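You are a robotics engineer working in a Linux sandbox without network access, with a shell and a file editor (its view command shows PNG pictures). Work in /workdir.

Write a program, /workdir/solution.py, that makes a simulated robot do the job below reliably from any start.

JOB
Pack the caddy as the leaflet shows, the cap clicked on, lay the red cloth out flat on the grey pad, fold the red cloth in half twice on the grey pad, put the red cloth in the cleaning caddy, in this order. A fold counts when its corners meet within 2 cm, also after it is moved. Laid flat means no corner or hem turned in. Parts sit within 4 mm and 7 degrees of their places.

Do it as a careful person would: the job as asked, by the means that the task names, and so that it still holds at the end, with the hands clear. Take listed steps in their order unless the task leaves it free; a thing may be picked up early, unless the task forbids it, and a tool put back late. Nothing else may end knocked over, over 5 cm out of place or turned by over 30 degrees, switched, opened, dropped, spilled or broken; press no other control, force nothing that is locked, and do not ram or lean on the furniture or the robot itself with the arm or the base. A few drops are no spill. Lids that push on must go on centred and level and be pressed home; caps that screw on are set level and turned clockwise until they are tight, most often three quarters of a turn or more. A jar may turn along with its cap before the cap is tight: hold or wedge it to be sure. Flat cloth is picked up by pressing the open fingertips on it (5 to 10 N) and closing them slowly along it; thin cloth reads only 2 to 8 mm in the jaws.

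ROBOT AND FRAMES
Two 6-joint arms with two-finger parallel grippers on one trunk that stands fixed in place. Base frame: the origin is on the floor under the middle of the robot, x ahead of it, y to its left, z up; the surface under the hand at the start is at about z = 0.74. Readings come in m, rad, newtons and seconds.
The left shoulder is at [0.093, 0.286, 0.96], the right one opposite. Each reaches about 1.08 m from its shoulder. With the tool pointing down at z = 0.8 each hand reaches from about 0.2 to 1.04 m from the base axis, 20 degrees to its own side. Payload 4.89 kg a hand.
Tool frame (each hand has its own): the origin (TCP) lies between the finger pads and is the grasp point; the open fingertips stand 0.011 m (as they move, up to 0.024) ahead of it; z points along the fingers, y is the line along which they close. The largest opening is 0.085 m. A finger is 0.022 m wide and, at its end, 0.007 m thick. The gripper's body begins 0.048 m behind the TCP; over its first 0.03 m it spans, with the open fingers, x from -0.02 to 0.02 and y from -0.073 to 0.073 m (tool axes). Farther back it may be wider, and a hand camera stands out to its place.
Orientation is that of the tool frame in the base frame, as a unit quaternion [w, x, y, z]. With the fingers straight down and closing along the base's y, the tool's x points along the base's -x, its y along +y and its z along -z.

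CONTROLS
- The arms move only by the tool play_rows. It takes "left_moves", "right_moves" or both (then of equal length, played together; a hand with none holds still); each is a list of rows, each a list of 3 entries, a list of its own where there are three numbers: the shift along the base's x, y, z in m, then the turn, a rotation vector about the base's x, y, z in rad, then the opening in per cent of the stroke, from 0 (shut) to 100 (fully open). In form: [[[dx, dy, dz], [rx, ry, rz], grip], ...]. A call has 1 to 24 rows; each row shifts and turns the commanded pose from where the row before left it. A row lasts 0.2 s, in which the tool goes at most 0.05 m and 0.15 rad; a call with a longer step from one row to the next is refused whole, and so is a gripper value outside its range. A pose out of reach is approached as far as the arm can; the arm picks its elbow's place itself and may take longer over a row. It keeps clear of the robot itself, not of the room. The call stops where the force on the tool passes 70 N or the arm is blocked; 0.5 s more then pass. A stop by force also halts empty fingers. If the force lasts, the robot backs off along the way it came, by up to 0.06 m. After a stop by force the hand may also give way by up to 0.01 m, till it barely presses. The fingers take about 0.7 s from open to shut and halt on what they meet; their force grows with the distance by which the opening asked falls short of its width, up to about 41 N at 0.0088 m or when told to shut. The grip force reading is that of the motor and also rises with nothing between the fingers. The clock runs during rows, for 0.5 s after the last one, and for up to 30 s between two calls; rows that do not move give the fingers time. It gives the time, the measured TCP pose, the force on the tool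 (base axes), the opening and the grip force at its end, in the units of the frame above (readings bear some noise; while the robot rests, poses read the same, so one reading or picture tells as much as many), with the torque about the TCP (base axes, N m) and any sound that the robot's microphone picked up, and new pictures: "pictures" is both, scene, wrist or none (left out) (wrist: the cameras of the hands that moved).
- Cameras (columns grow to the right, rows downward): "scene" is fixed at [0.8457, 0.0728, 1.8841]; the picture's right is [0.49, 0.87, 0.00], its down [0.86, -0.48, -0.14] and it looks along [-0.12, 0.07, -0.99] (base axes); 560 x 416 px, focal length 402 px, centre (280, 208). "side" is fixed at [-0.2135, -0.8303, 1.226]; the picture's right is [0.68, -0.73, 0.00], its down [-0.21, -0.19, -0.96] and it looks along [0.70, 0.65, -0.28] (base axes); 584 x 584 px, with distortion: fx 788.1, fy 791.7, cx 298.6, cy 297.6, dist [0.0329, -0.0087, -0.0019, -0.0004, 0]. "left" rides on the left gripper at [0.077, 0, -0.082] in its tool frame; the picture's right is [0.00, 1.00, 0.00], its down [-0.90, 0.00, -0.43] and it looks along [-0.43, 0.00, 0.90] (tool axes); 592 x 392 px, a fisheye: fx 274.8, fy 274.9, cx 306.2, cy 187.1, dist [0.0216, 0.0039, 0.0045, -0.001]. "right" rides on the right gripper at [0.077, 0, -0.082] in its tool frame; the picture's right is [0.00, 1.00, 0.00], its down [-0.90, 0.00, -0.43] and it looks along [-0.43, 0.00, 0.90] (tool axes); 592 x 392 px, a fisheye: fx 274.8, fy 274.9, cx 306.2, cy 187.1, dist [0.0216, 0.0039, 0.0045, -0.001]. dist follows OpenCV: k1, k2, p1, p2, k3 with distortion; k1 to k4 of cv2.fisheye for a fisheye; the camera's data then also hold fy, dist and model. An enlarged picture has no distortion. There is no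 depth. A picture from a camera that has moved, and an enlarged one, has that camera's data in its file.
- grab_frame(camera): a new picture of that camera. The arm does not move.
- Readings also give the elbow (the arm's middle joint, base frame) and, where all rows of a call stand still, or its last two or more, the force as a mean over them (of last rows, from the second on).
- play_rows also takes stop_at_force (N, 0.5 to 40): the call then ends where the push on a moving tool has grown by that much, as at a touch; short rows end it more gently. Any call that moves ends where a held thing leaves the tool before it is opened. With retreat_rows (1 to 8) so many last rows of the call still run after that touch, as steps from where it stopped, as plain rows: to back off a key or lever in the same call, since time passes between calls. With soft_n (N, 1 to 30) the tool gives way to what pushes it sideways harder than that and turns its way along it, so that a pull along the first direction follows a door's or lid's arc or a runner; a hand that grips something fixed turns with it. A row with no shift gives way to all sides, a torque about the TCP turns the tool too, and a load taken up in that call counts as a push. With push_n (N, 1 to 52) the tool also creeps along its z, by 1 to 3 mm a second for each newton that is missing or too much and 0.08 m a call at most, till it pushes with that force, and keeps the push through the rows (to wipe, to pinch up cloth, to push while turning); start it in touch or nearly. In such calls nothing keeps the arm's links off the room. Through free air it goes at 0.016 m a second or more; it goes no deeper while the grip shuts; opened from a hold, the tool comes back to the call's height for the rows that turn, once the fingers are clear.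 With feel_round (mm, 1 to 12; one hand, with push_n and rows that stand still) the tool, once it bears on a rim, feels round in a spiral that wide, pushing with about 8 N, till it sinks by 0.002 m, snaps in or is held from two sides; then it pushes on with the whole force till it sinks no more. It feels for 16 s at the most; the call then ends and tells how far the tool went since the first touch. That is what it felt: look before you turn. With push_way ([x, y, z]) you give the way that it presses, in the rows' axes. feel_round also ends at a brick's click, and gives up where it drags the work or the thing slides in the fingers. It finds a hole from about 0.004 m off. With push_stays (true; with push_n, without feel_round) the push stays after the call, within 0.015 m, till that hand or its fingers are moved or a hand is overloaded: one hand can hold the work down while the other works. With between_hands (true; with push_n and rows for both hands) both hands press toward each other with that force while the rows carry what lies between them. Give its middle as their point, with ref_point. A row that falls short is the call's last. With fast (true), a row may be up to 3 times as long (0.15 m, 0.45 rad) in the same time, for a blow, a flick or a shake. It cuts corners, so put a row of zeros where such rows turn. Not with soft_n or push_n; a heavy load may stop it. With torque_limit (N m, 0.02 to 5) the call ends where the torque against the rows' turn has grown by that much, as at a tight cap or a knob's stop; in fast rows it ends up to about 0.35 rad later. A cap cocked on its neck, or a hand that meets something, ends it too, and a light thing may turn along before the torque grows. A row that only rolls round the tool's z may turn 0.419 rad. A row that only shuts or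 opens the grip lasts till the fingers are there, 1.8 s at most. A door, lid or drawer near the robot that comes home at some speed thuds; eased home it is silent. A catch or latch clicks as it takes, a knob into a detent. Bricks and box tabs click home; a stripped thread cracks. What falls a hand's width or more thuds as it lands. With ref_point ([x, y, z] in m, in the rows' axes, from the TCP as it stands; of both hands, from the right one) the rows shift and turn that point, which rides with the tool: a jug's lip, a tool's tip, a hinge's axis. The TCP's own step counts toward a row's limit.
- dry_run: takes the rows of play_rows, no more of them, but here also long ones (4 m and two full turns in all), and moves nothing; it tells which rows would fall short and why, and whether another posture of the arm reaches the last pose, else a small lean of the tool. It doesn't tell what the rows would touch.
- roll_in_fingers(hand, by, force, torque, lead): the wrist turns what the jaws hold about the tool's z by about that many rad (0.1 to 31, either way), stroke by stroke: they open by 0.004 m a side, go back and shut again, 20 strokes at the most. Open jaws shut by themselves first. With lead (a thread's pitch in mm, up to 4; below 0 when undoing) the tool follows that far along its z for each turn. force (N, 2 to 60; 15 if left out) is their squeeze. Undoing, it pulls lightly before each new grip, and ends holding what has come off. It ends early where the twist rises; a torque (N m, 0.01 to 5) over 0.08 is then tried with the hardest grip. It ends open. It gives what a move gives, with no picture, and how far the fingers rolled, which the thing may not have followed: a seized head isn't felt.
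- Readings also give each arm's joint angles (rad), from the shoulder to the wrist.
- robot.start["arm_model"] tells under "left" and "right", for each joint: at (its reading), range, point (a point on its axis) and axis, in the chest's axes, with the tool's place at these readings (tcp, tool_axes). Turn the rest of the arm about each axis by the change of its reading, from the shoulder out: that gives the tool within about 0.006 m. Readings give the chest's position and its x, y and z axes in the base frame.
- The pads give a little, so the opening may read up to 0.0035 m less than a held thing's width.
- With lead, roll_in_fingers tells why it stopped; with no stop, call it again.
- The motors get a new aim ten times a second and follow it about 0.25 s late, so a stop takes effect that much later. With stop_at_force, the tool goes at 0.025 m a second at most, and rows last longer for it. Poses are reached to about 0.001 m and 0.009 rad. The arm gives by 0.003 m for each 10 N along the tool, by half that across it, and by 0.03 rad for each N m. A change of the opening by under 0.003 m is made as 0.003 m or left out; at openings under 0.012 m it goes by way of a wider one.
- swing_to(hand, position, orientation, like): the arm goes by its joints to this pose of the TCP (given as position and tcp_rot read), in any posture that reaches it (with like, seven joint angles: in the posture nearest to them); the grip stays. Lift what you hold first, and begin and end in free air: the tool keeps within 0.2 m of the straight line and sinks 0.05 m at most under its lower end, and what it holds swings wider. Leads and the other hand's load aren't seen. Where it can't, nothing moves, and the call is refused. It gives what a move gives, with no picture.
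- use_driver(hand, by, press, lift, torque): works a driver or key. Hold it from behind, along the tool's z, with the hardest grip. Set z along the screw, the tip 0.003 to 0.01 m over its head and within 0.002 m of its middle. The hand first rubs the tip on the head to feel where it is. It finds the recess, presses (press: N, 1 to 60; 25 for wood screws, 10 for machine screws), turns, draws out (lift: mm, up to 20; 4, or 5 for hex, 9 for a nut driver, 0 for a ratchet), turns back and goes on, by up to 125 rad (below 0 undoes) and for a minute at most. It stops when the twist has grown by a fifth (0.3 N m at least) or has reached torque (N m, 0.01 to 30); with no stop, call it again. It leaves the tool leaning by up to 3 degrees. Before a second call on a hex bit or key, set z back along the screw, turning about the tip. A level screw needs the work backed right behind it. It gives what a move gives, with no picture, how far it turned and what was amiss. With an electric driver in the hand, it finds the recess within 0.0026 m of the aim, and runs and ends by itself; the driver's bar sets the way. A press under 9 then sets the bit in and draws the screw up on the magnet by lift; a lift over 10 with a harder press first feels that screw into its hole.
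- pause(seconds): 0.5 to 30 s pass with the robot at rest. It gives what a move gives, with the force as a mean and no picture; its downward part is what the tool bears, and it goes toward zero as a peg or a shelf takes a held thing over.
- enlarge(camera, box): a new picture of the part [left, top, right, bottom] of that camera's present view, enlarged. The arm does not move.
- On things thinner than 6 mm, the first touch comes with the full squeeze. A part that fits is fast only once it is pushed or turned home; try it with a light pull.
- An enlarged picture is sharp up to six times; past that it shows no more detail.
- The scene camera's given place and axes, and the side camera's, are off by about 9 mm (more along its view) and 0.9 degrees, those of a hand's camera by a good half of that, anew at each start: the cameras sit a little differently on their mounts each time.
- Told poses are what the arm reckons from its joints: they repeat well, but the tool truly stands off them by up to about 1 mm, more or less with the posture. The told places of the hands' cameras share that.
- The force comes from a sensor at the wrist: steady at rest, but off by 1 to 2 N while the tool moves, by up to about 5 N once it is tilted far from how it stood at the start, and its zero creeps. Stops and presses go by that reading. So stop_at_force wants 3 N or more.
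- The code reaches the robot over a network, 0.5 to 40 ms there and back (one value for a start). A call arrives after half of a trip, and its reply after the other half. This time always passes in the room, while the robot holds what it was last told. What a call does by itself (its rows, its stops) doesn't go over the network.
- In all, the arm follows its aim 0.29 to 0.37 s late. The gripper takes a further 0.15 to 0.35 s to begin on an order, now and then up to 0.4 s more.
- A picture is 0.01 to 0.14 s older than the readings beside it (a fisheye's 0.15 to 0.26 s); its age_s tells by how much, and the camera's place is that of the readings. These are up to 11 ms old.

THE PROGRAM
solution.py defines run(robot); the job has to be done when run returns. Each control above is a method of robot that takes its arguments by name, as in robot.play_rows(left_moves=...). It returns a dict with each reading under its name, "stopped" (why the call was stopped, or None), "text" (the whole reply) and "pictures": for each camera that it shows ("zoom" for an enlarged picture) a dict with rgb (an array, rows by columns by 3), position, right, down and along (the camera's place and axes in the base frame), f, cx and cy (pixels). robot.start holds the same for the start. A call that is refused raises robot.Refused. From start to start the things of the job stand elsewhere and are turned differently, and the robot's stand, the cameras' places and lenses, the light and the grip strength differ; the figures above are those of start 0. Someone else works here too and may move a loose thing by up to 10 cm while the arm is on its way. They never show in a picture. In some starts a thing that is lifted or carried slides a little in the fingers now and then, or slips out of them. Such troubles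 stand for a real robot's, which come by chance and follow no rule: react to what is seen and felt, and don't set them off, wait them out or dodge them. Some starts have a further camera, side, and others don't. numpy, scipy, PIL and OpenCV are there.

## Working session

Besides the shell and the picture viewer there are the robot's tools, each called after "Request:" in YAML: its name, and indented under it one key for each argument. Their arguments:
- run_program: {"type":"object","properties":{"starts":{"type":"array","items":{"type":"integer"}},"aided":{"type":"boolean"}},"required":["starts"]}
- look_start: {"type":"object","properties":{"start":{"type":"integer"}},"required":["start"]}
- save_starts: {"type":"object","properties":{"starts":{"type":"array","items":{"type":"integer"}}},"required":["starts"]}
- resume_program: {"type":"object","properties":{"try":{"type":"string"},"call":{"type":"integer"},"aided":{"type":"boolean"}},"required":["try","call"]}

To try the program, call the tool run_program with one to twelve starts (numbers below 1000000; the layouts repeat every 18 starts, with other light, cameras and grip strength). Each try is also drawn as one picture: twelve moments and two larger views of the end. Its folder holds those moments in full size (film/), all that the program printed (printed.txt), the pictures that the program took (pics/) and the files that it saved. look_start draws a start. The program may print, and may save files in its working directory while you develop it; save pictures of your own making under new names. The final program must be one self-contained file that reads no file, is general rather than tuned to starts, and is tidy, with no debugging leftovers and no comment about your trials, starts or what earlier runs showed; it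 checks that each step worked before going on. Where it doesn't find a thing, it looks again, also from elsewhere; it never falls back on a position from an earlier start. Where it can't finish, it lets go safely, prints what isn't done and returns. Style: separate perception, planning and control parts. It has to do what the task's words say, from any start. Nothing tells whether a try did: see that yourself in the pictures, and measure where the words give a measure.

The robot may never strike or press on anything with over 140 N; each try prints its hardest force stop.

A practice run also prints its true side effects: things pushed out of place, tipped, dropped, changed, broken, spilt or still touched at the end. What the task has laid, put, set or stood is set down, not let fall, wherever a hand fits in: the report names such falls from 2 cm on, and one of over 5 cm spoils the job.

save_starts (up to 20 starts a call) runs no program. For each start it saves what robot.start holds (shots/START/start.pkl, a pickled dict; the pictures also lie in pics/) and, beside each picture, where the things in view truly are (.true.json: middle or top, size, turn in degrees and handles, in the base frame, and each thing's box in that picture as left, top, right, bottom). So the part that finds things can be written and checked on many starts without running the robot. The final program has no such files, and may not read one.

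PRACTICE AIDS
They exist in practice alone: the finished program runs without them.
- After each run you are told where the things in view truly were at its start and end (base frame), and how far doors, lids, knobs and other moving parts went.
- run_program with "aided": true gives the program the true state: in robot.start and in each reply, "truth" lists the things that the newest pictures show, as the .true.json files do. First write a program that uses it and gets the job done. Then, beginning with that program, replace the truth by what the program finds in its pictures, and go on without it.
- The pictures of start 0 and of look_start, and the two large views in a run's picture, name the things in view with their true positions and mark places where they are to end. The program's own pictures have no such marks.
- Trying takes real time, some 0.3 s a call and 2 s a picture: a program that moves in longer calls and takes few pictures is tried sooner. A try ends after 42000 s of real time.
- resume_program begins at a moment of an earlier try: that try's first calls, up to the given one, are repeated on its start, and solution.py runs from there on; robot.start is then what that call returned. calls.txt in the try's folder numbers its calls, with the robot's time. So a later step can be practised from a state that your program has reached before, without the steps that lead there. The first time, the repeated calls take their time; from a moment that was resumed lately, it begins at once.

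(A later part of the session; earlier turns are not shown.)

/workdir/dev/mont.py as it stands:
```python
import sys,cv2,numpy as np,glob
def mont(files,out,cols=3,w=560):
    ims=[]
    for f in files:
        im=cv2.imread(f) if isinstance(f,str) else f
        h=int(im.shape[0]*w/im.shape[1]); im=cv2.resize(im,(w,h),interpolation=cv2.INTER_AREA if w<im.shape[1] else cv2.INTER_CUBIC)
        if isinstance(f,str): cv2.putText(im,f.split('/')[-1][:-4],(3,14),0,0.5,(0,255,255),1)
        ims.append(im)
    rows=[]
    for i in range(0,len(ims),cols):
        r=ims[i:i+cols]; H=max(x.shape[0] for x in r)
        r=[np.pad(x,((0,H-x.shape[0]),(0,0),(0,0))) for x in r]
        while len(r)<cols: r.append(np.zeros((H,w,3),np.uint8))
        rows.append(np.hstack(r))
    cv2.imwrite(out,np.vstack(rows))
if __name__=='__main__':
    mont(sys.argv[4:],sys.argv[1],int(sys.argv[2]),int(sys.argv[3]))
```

```bash
cd /workdir/dev; ls ../ ../v | head -30; cat show.sh; python3 mont.py ../v/a.png 4 400 ../runs/043_start38/sheet*.png
```

```text
../:
dev
pics
runs
shots
solution.py
start0
v

../v:
a.png
b.png
b14.png
b15.png
b6.png
c.png
m0.png
m1.png
m2.png
src_ctx11
src_ctx4
src_ctx5
src_ctx6
src_ctx8
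d=$(ls -d /workdir/runs/* | tail -1); echo $d; date; grep -vE "^    t" $d/log.txt | cut -c1-200; grep STOP $d/log.txt | cut -c1-250
cd /workdir; python3 dev/mont.py v/a.png 4 ${1:-450} $d/tip*.png $(ls $d/sheet*.png | tail -1)
```

View /workdir/v/a.png

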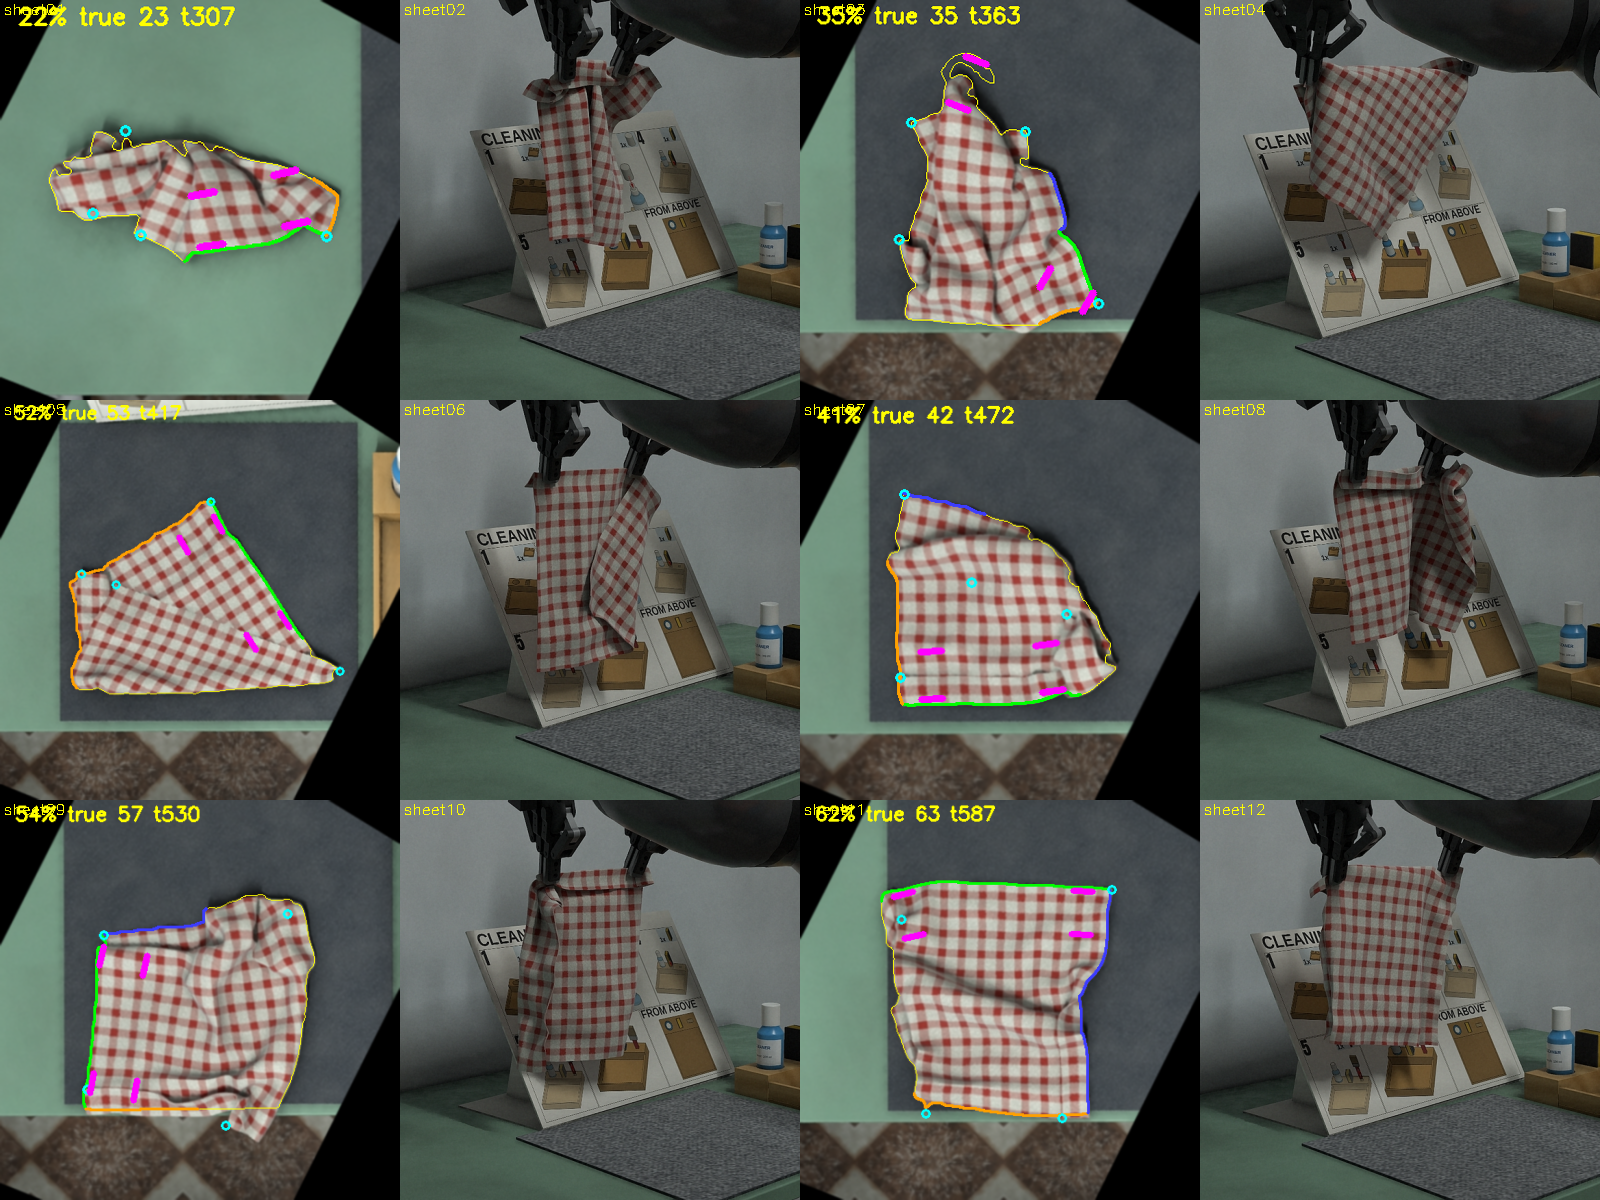

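```bash
cd /workdir/runs/043_start38; ls pics/*.png | tail -40 | head -24; grep -n "" calls.txt | sed -n 360,385p | cut -c1-150
```

```text
pics/403_scene.png
pics/404_zoom.png
pics/405_scene.png
pics/406_zoom.png
pics/407_scene.png
pics/408_zoom.png
pics/409_scene.png
pics/410_zoom.png
pics/411_scene.png
pics/412_zoom.png
pics/413_scene.png
pics/414_zoom.png
pics/415_scene.png
pics/416_zoom.png
pics/417_scene.png
pics/418_zoom.png
pics/419_scene.png
pics/420_zoom.png
pics/421_scene.png
pics/422_zoom.png
pics/423_scene.png
pics/424_zoom.png
pics/425_scene.png
pics/426_zoom.png
360:360 683.8 s enlarge
361:361 683.9 s grab_frame
362:362 684.4 s enlarge
363:363 684.5 s grab_frame
364:364 685.1 s enlarge
365:365 685.1 s grab_frame
366:366 685.7 s enlarge
367:367 685.8 s grab_frame
368:368 686.3 s enlarge
369:369 686.4 s grab_frame
370:370 687.0 s enlarge
371:371 687.1 s grab_frame
372:372 687.6 s enlarge
373:373 687.7 s grab_frame
374:374 688.1 s enlarge
375:375 688.2 s grab_frame
376:376 688.7 s enlarge
377:377 688.7 s grab_frame
378:378 689.2 s enlarge
379:379 689.3 s grab_frame
380:380 689.8 s enlarge
381:381 689.9 s grab_frame
382:382 690.5 s enlarge
383:383 690.6 s grab_frame
384:384 691.2 s enlarge
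385:385 691.2 s grab_frame
```

```bash
cd /workdir/runs/043_start38; sed -n 342,357p calls.txt; ls pics/*.png | grep -E "/3[5-8][0-9]_" | tr '\n' ' '
```

```text
342 656.5 s play_rows
343 657.5 s pause
344 659.6 s play_rows
345 659.6 s enlarge
346 665.2 s play_rows
347 666.2 s pause
348 666.3 s grab_frame
349 668.4 s play_rows
350 672.3 s play_rows
351 673.2 s play_rows
352 677.3 s play_rows
353 680.9 s play_rows
354 681.9 s pause
355 681.9 s grab_frame
356 682.5 s enlarge
357 682.6 s grab_frame
pics/352_scene.png pics/359_scene.png pics/360_zoom.png pics/361_zoom.png pics/385_zoom.png pics/388_scene.png 
```

```bash
cd /workdir/runs/043_start38; ls pics/*.png | tr '\n' ' ' | tail -c 1700; cd /workdir/dev; python3 mont.py ../v/a.png 2 800 ../runs/043_start38/pics/352_scene.png ../runs/043_start38/pics/359_scene.png
```

```text
om.png pics/178_zoom.png pics/189_zoom.png pics/190_zoom.png pics/194_scene.png pics/195_zoom.png pics/196_zoom.png pics/199_zoom.png pics/202_zoom.png pics/208_zoom.png pics/212_zoom.png pics/213_zoom.png pics/224_zoom.png pics/225_zoom.png pics/228_scene.png pics/229_zoom.png pics/230_zoom.png pics/245_side.png pics/246_zoom.png pics/249_scene.png pics/256_scene.png pics/257_zoom.png pics/258_zoom.png pics/271_zoom.png pics/275_scene.png pics/282_scene.png pics/283_zoom.png pics/284_zoom.png pics/298_zoom.png pics/301_scene.png pics/308_scene.png pics/309_zoom.png pics/310_zoom.png pics/324_zoom.png pics/327_scene.png pics/334_scene.png pics/335_zoom.png pics/336_zoom.png pics/349_zoom.png pics/352_scene.png pics/359_scene.png pics/360_zoom.png pics/361_zoom.png pics/385_zoom.png pics/388_scene.png pics/395_scene.png pics/396_zoom.png pics/397_scene.png pics/398_zoom.png pics/399_scene.png pics/400_zoom.png pics/401_scene.png pics/402_zoom.png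 pics/403_scene.png pics/404_zoom.png pics/405_scene.png pics/406_zoom.png pics/407_scene.png pics/408_zoom.png pics/409_scene.png pics/410_zoom.png pics/411_scene.png pics/412_zoom.png pics/413_scene.png pics/414_zoom.png pics/415_scene.png pics/416_zoom.png pics/417_scene.png pics/418_zoom.png pics/419_scene.png pics/420_zoom.png pics/421_scene.png pics/422_zoom.png pics/423_scene.png pics/424_zoom.png pics/425_scene.png pics/426_zoom.png pics/427_scene.png pics/428_zoom.png pics/429_scene.png pics/430_zoom.png pics/431_scene.png pics/432_zoom.png pics/433_scene.png pics/434_zoom.png pics/435_scene.png pics/436_zoom.png pics/437_scene.png pics/438_zoom.png pics/439_scene.png pics/440_zoom.png pics/441_scene.png pics/442_zoom.png 
```

View /workdir/v/a.png

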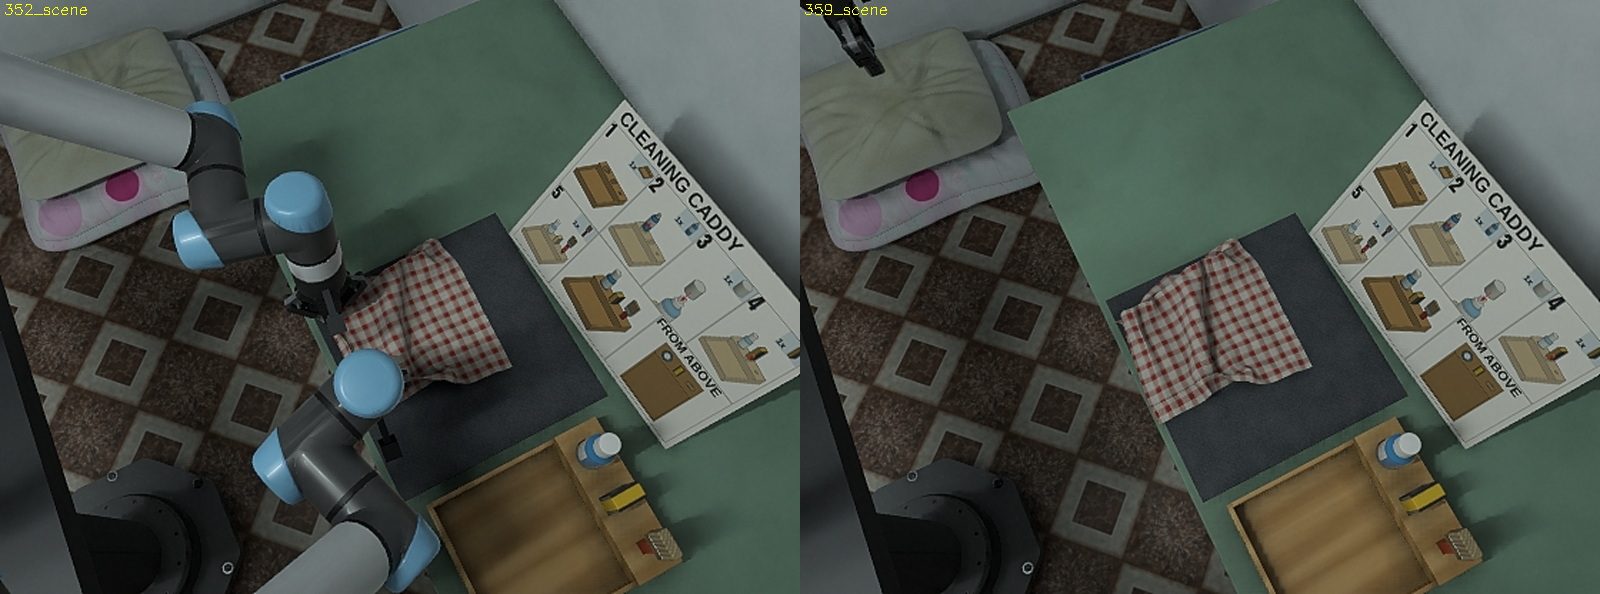

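```bash
cd /workdir/dev; python3 mont.py ../v/a.png 2 800 ../runs/043_start38/pics/388_scene.png ../runs/043_start38/pics/395_scene.png
```

```text
(no output)
```

View /workdir/v/a.png

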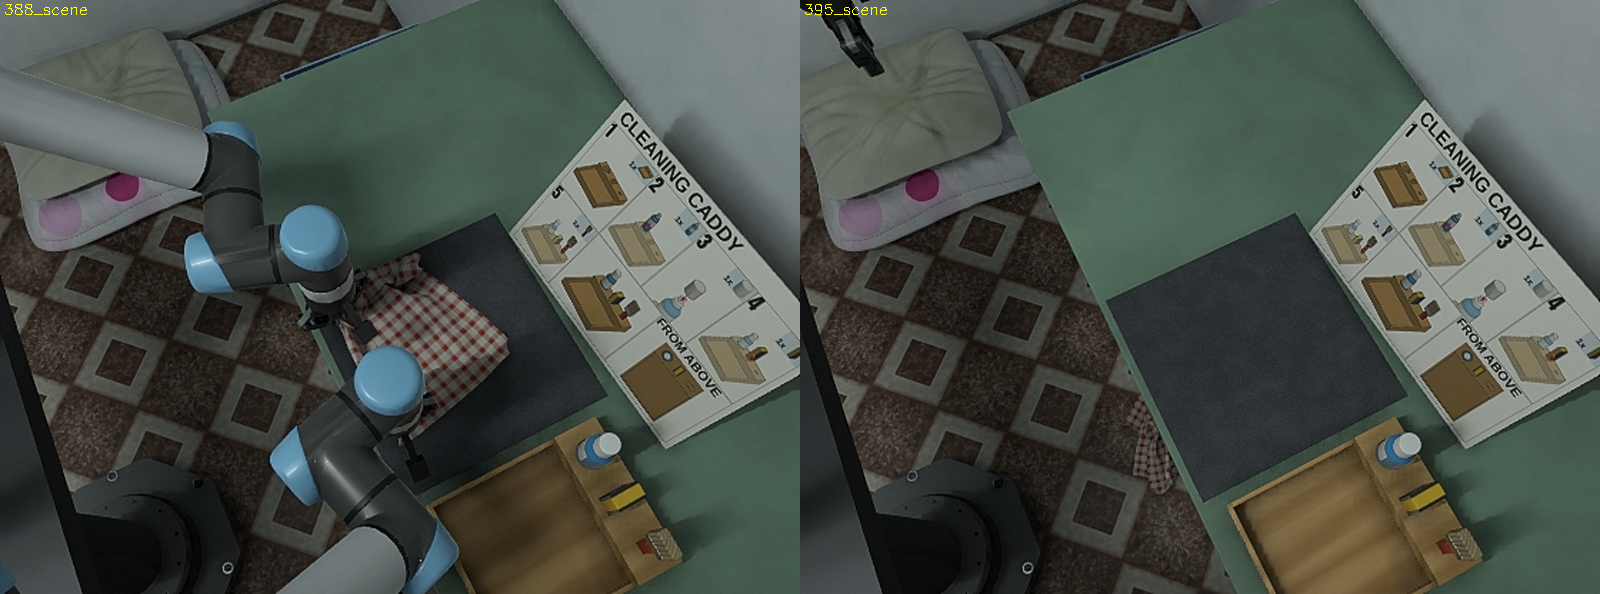

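```bash
cd /workdir/dev; ls ../runs/043_start37/tip* | xargs -n1 basename | tr '\n' ' '; awk '/SHEET 27/{f=1} f' ../runs/043_start37/log.txt | grep -E "SHEET|QUAD|PLAN|HUNG|extent|FOLD|hollow|PINCHED|TROUBLE" | cut -c1-230; python3 mont.py ../v/a.png 4 420 ../runs/043_start37/sheet0[67].png ../runs/043_start37/tip07*.png ../runs/043_start37/sheet08.png ../runs/043_start37/sheet20.png ../runs/043_start37/tip20*.png ../runs/043_start37/sheet21.png ../runs/043_start37/sheet28.png ../runs/043_start37/sheet3[147].png
```

```text
tip06_001_side_down.png tip07_002_left_ridge.png tip07_003_left_ridge.png tip19_004_side_down.png tip20_005_left_ridge.png tip20_006_side_down.png tip43_007_side_down.png tip44_008_left_ridge.png SHEET 27  area 0.601 true 0.67 [[583, -242, 621], [731, -247, 745], [798, 3, 753], [578, 40, 664]] hems ['234/206', '207/185', '290/124', '117/103'] t1319 real 4422
  QUAD [[760, -275], [807, 3], [596, 31], [596, -262]] len [282. 212. 293. 164.] blunt [33.  6.  1.  3.] dents [24.  5.  1. 24.] bulge 4
SHEET 28  area 0.977 true 0.98 [[626, -285, 745], [893, -247, 745], [919, 11, 753], [627, 7, 745]] hems ['296/283', '295/274', '254/242', '239/227'] t1347 real 4489
  QUAD [[925, -276], [925, 11], [629, 8], [629, -289]] len [287. 296. 297. 296.] blunt [34.  2.  2.  2.] dents [24.  1.  2. 24.] bulge 2
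  PLAN cost 0.0 way [-1.  0. -0.]  l [ 0.656 -0.258  0.747] yaw 0.02 lean 0.09 draw 0 -> [ 0.642 -0.015  0.747] swing -1.61 lean 0.00 r [ 0.845 -0.251  0.747] yaw 0.09 lean 0.09 draw 1 -> [ 0.643 -0.204  0.747] swing -1.61 lean 0.
  PINCHED ['l gap 2.3 gf 7', 'r gap 2.9 gf 6']
  HUNG span 0.191 l gap 2.3 gf 7 corner0 in tool [ 29. -18.   3.] r gap 2.9 gf 7 corner1 in tool [-45.   4.  -2.] [array([ 1.1, -1.9, -3.3]), array([ 0. ,  1.1, -0.8])]
  extent 0.115 True
SHEET 30  area 0.719 true 0.77 [[588, 11, 667], [574, -257, 705], [809, -281, 752], [810, 11, 745]] hems ['292/269', '276/269', '217/196', '219/171'] t1406 real 4707
  QUAD [[812, -281], [814, 10], [597, 12], [597, -278]] len [292. 217. 290. 215.] blunt [ 1.  3.  1. 13.] dents [ 2.  2. 10. 10.] bulge 2
SHEET 31  area 0.980 true 0.97 [[629, 10, 748], [644, -266, 755], [925, -283, 753], [925, 10, 745]] hems ['300/288', '292/269', '281/239', '194/183'] t1436 real 4774
  QUAD [[928, -287], [928, 9], [632, 12], [634, -278]] len [296. 296. 290. 294.] blunt [ 5.  2.  2. 18.] dents [ 4.  3. 13. 13.] bulge 2
  PLAN cost 0.0 way [-1.  0. -0.]  l [ 0.663 -0.019  0.747] yaw -1.57 lean 0.00 draw 1 -> [ 0.649 -0.017  0.747] swing -0.03 lean 0.00 r [ 0.671 -0.23   0.747] yaw -1.39 lean 0.00 draw 3 -> [ 0.651 -0.229  0.747] swing -0.03 lean 
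  PINCHED ['l gap 2.3 gf 7', 'r gap 2.9 gf 7']
  HUNG span 0.214 l gap 2.3 gf 7 corner0 in tool [ 30. -11.  10.] r gap 2.9 gf 7 corner1 in tool [-29. -19.   1.] [array([ 1.9, -2. , -3.8]), array([-0.6,  1.3, -0.9])]
  extent 0.111 True
SHEET 33  area 0.688 true 0.75 [[584, 7, 665], [584, -272, 659], [793, -296, 751], [805, -4, 745]] hems ['290/287', '292/270', '212/201', '200/192'] t1499 real 4994
  QUAD [[796, -295], [809, -5], [597, 5], [597, -288]] len [291. 212. 292. 199.] blunt [1. 3. 1. 1.] dents [2. 2. 1. 2.] bulge 1
SHEET 34  area 0.996 true 0.99 [[628, 9, 745], [640, -275, 755], [925, -282, 752], [924, 10, 745]] hems ['300/289', '305/274', '280/271', '292/269'] t1528 real 5063
  QUAD [[928, -283], [927, 10], [630, 11], [634, -285]] len [293. 297. 296. 295.] blunt [ 2.  2.  2. 12.] dents [2. 3. 9. 8.] bulge 2
  PLAN cost 0.0 way [-1.  0. -0.]  l [ 0.659 -0.02   0.747] yaw -1.54 lean 0.00 draw -0 -> [ 0.648 -0.015  0.747] swing -0.02 lean 0.00 r [ 0.664 -0.236  0.747] yaw -1.51 lean 0.00 draw 1 -> [ 0.649 -0.231  0.747] swing -0.02 lean
  PINCHED ['l gap 2.9 gf 6', 'r gap 2.9 gf 4']
  HUNG span 0.217 l gap 2.9 gf 6 corner0 in tool [ 29. -15.  10.] r gap 2.9 gf 4 corner1 in tool [-36. -17.   8.] [array([ 1.7, -1.2, -2.7]), array([ 0.6,  0.8, -0.3])]
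  extent 0.119 True
SHEET 36  area 0.729 true 0.76 [[592, 14, 667], [589, -270, 673], [810, -280, 751], [810, 13, 745]] hems ['293/275', '292/271', '216/197', '217/196'] t1586 real 5249
  QUAD [[813, -279], [814, 13], [597, 15], [597, -280]] len [291. 217. 295. 216.] blunt [1. 2. 1. 2.] dents [1. 2. 1. 2.] bulge 1
SHEET 37  area 1.001 true 0.98 [[629, 11, 745], [639, -274, 755], [925, -283, 752], [925, 11, 745]] hems ['300/289', '282/273', '283/272', '294/270'] t1618 real 5320
  QUAD [[928, -283], [928, 10], [631, 13], [632, -284]] len [293. 297. 297. 296.] blunt [ 1.  3.  2. 13.] dents [2. 3. 9. 9.] bulge 2
  PLAN cost 0.0 way [-1.  0. -0.]  l [ 0.679 -0.254  0.747] yaw 0.01 lean 0.09 draw -0 -> [ 0.649 -0.014  0.747] swing -1.58 lean 0.00 r [ 0.897 -0.252  0.747] yaw 0.05 lean 0.00 draw 1 -> [ 0.649 -0.233  0.747] swing -1.58 lean 0
  PINCHED ['l gap 2.3 gf 6', 'r gap 2.3 gf 36']
  HUNG span 0.218 l gap 2.3 gf 6 corner1 in tool [ 41. -12.   4.] r gap 2.0 gf 36 corner2 in tool [-24. -13.  14.] [array([ 1.8, -2.2, -3.5]), array([0.2, 1.6, 0.6])]
  extent 0.121 True
SHEET 39  area 0.734 true 0.77 [[810, 33, 745], [590, 20, 673], [582, -260, 670], [811, -262, 745]] hems ['300/288', '292/277', '219/215', '215/179'] t1678 real 5527
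  QUAD [[813, -263], [815, 32], [597, 31], [597, -264]] len [295. 218. 294. 216.] blunt [2. 2. 2. 1.] dents [3. 1. 1. 1.] bulge 2
SHEET 40  area 0.999 true 0.98 [[924, 14, 745], [637, 3, 755], [631, -280, 753], [925, -280, 745]] hems ['300/286', '287/278', '293/272', '279/267'] t1707 real 5590
  QUAD [[926, -282], [928, 13], [629, 13], [633, -283]] len [295. 298. 296. 293.] blunt [ 3.  1. 11.  4.] dents [2. 7. 8. 3.] bulge 2
  PLAN cost 0.0 way [-1.  0. -0.]  l [ 0.666 -0.252  0.747] yaw -0.07 lean 0.00 draw 1 -> [ 0.653 -0.015  0.747] swing -1.57 lean 0.00 r [ 0.894 -0.253  0.747] yaw 0.02 lean 0.00 draw 0 -> [ 0.651 -0.243  0.747] swing -1.57 lean 0
  PINCHED ['l gap 2.9 gf 6', 'r gap 2.9 gf 8']
  HUNG span 0.226 l gap 2.3 gf 6 corner2 in tool [ 35. -18.   9.] r gap 2.3 gf 7 corner3 in tool [-28. -11.  16.] [array([ 1.7,  0.2, -3.4]), array([ 0.5, -1.4, -1.2])]
  extent 0.128 True
SHEET 42  area 0.732 true 0.77 [[810, -279, 745], [802, 8, 755], [590, 15, 667], [585, -270, 667]] hems ['292/282', '291/268', '217/211', '220/180'] t1771 real 5885
  QUAD [[812, -282], [815, 14], [597, 17], [597, -275]] len [296. 218. 292. 215.] blunt [2. 9. 1. 1.] dents [6. 6. 1. 1.] bulge 2
SHEET 43  area 1.008 true 0.99 [[927, -282, 745], [915, 4, 755], [627, 11, 751], [630, -281, 746]] hems ['300/288', '292/280', '300/275', '295/273'] t1799 real 5971
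  QUAD [[929, -285], [927, 12], [628, 11], [632, -283]] len [297. 299. 294. 297.] blunt [1. 9. 3. 3.] dents [6. 5. 3. 2.] bulge 1
  PLAN cost 0.0 way [ 1. -0.  0.]  l [ 0.778 -0.006  0.747] yaw 1.58 lean 0.00 draw -0 -> [0.8   0.007 0.751] swing -0.01 lean 0.00 r [ 0.78  -0.267  0.747] yaw -1.56 lean 0.00 draw 0 -> [ 0.8   -0.255  0.751] swing -0.01 lean 0.0
  PINCHED ['l gap 2.9 gf 6', 'r gap 2.9 gf 9']
SHEET 44  area 0.509 true 0.51 [[664, -271, 746], [668, 25, 745], [669, 27, 754], [667, -267, 749]] hems ['299/284', '306/283', '151/134', '145/124'] t1856 real 6207
  QUAD [[812, -271], [815, 25], [667, 28], [664, -272]] len [297. 148. 300. 148.] blunt [0. 0. 6. 1.] dents [2. 4. 4. 1.] bulge 3
FOLD 1 None pairs 01 296 12 9 23 294 30 6 02 298 13 292
  PLAN cost 1.6 way [ 1. -0.  0.]  l [ 0.691 -0.122  0.747] yaw -0.01 lean 0.56 draw -0 -> [ 0.8   -0.075  0.751] swing -1.56 lean 0.14 r [ 0.802 -0.123  0.747] yaw 3.13 lean 0.14 draw 0 -> [ 0.8   -0.186  0.751] swing -1.56 lean 
  PINCHED ['r gap 4.0 gf 8']
  hollow under 0.12418300653594772
  PINCHED ['l gap 4.0 gf 36', 'r gap 4.0 gf 8']
```

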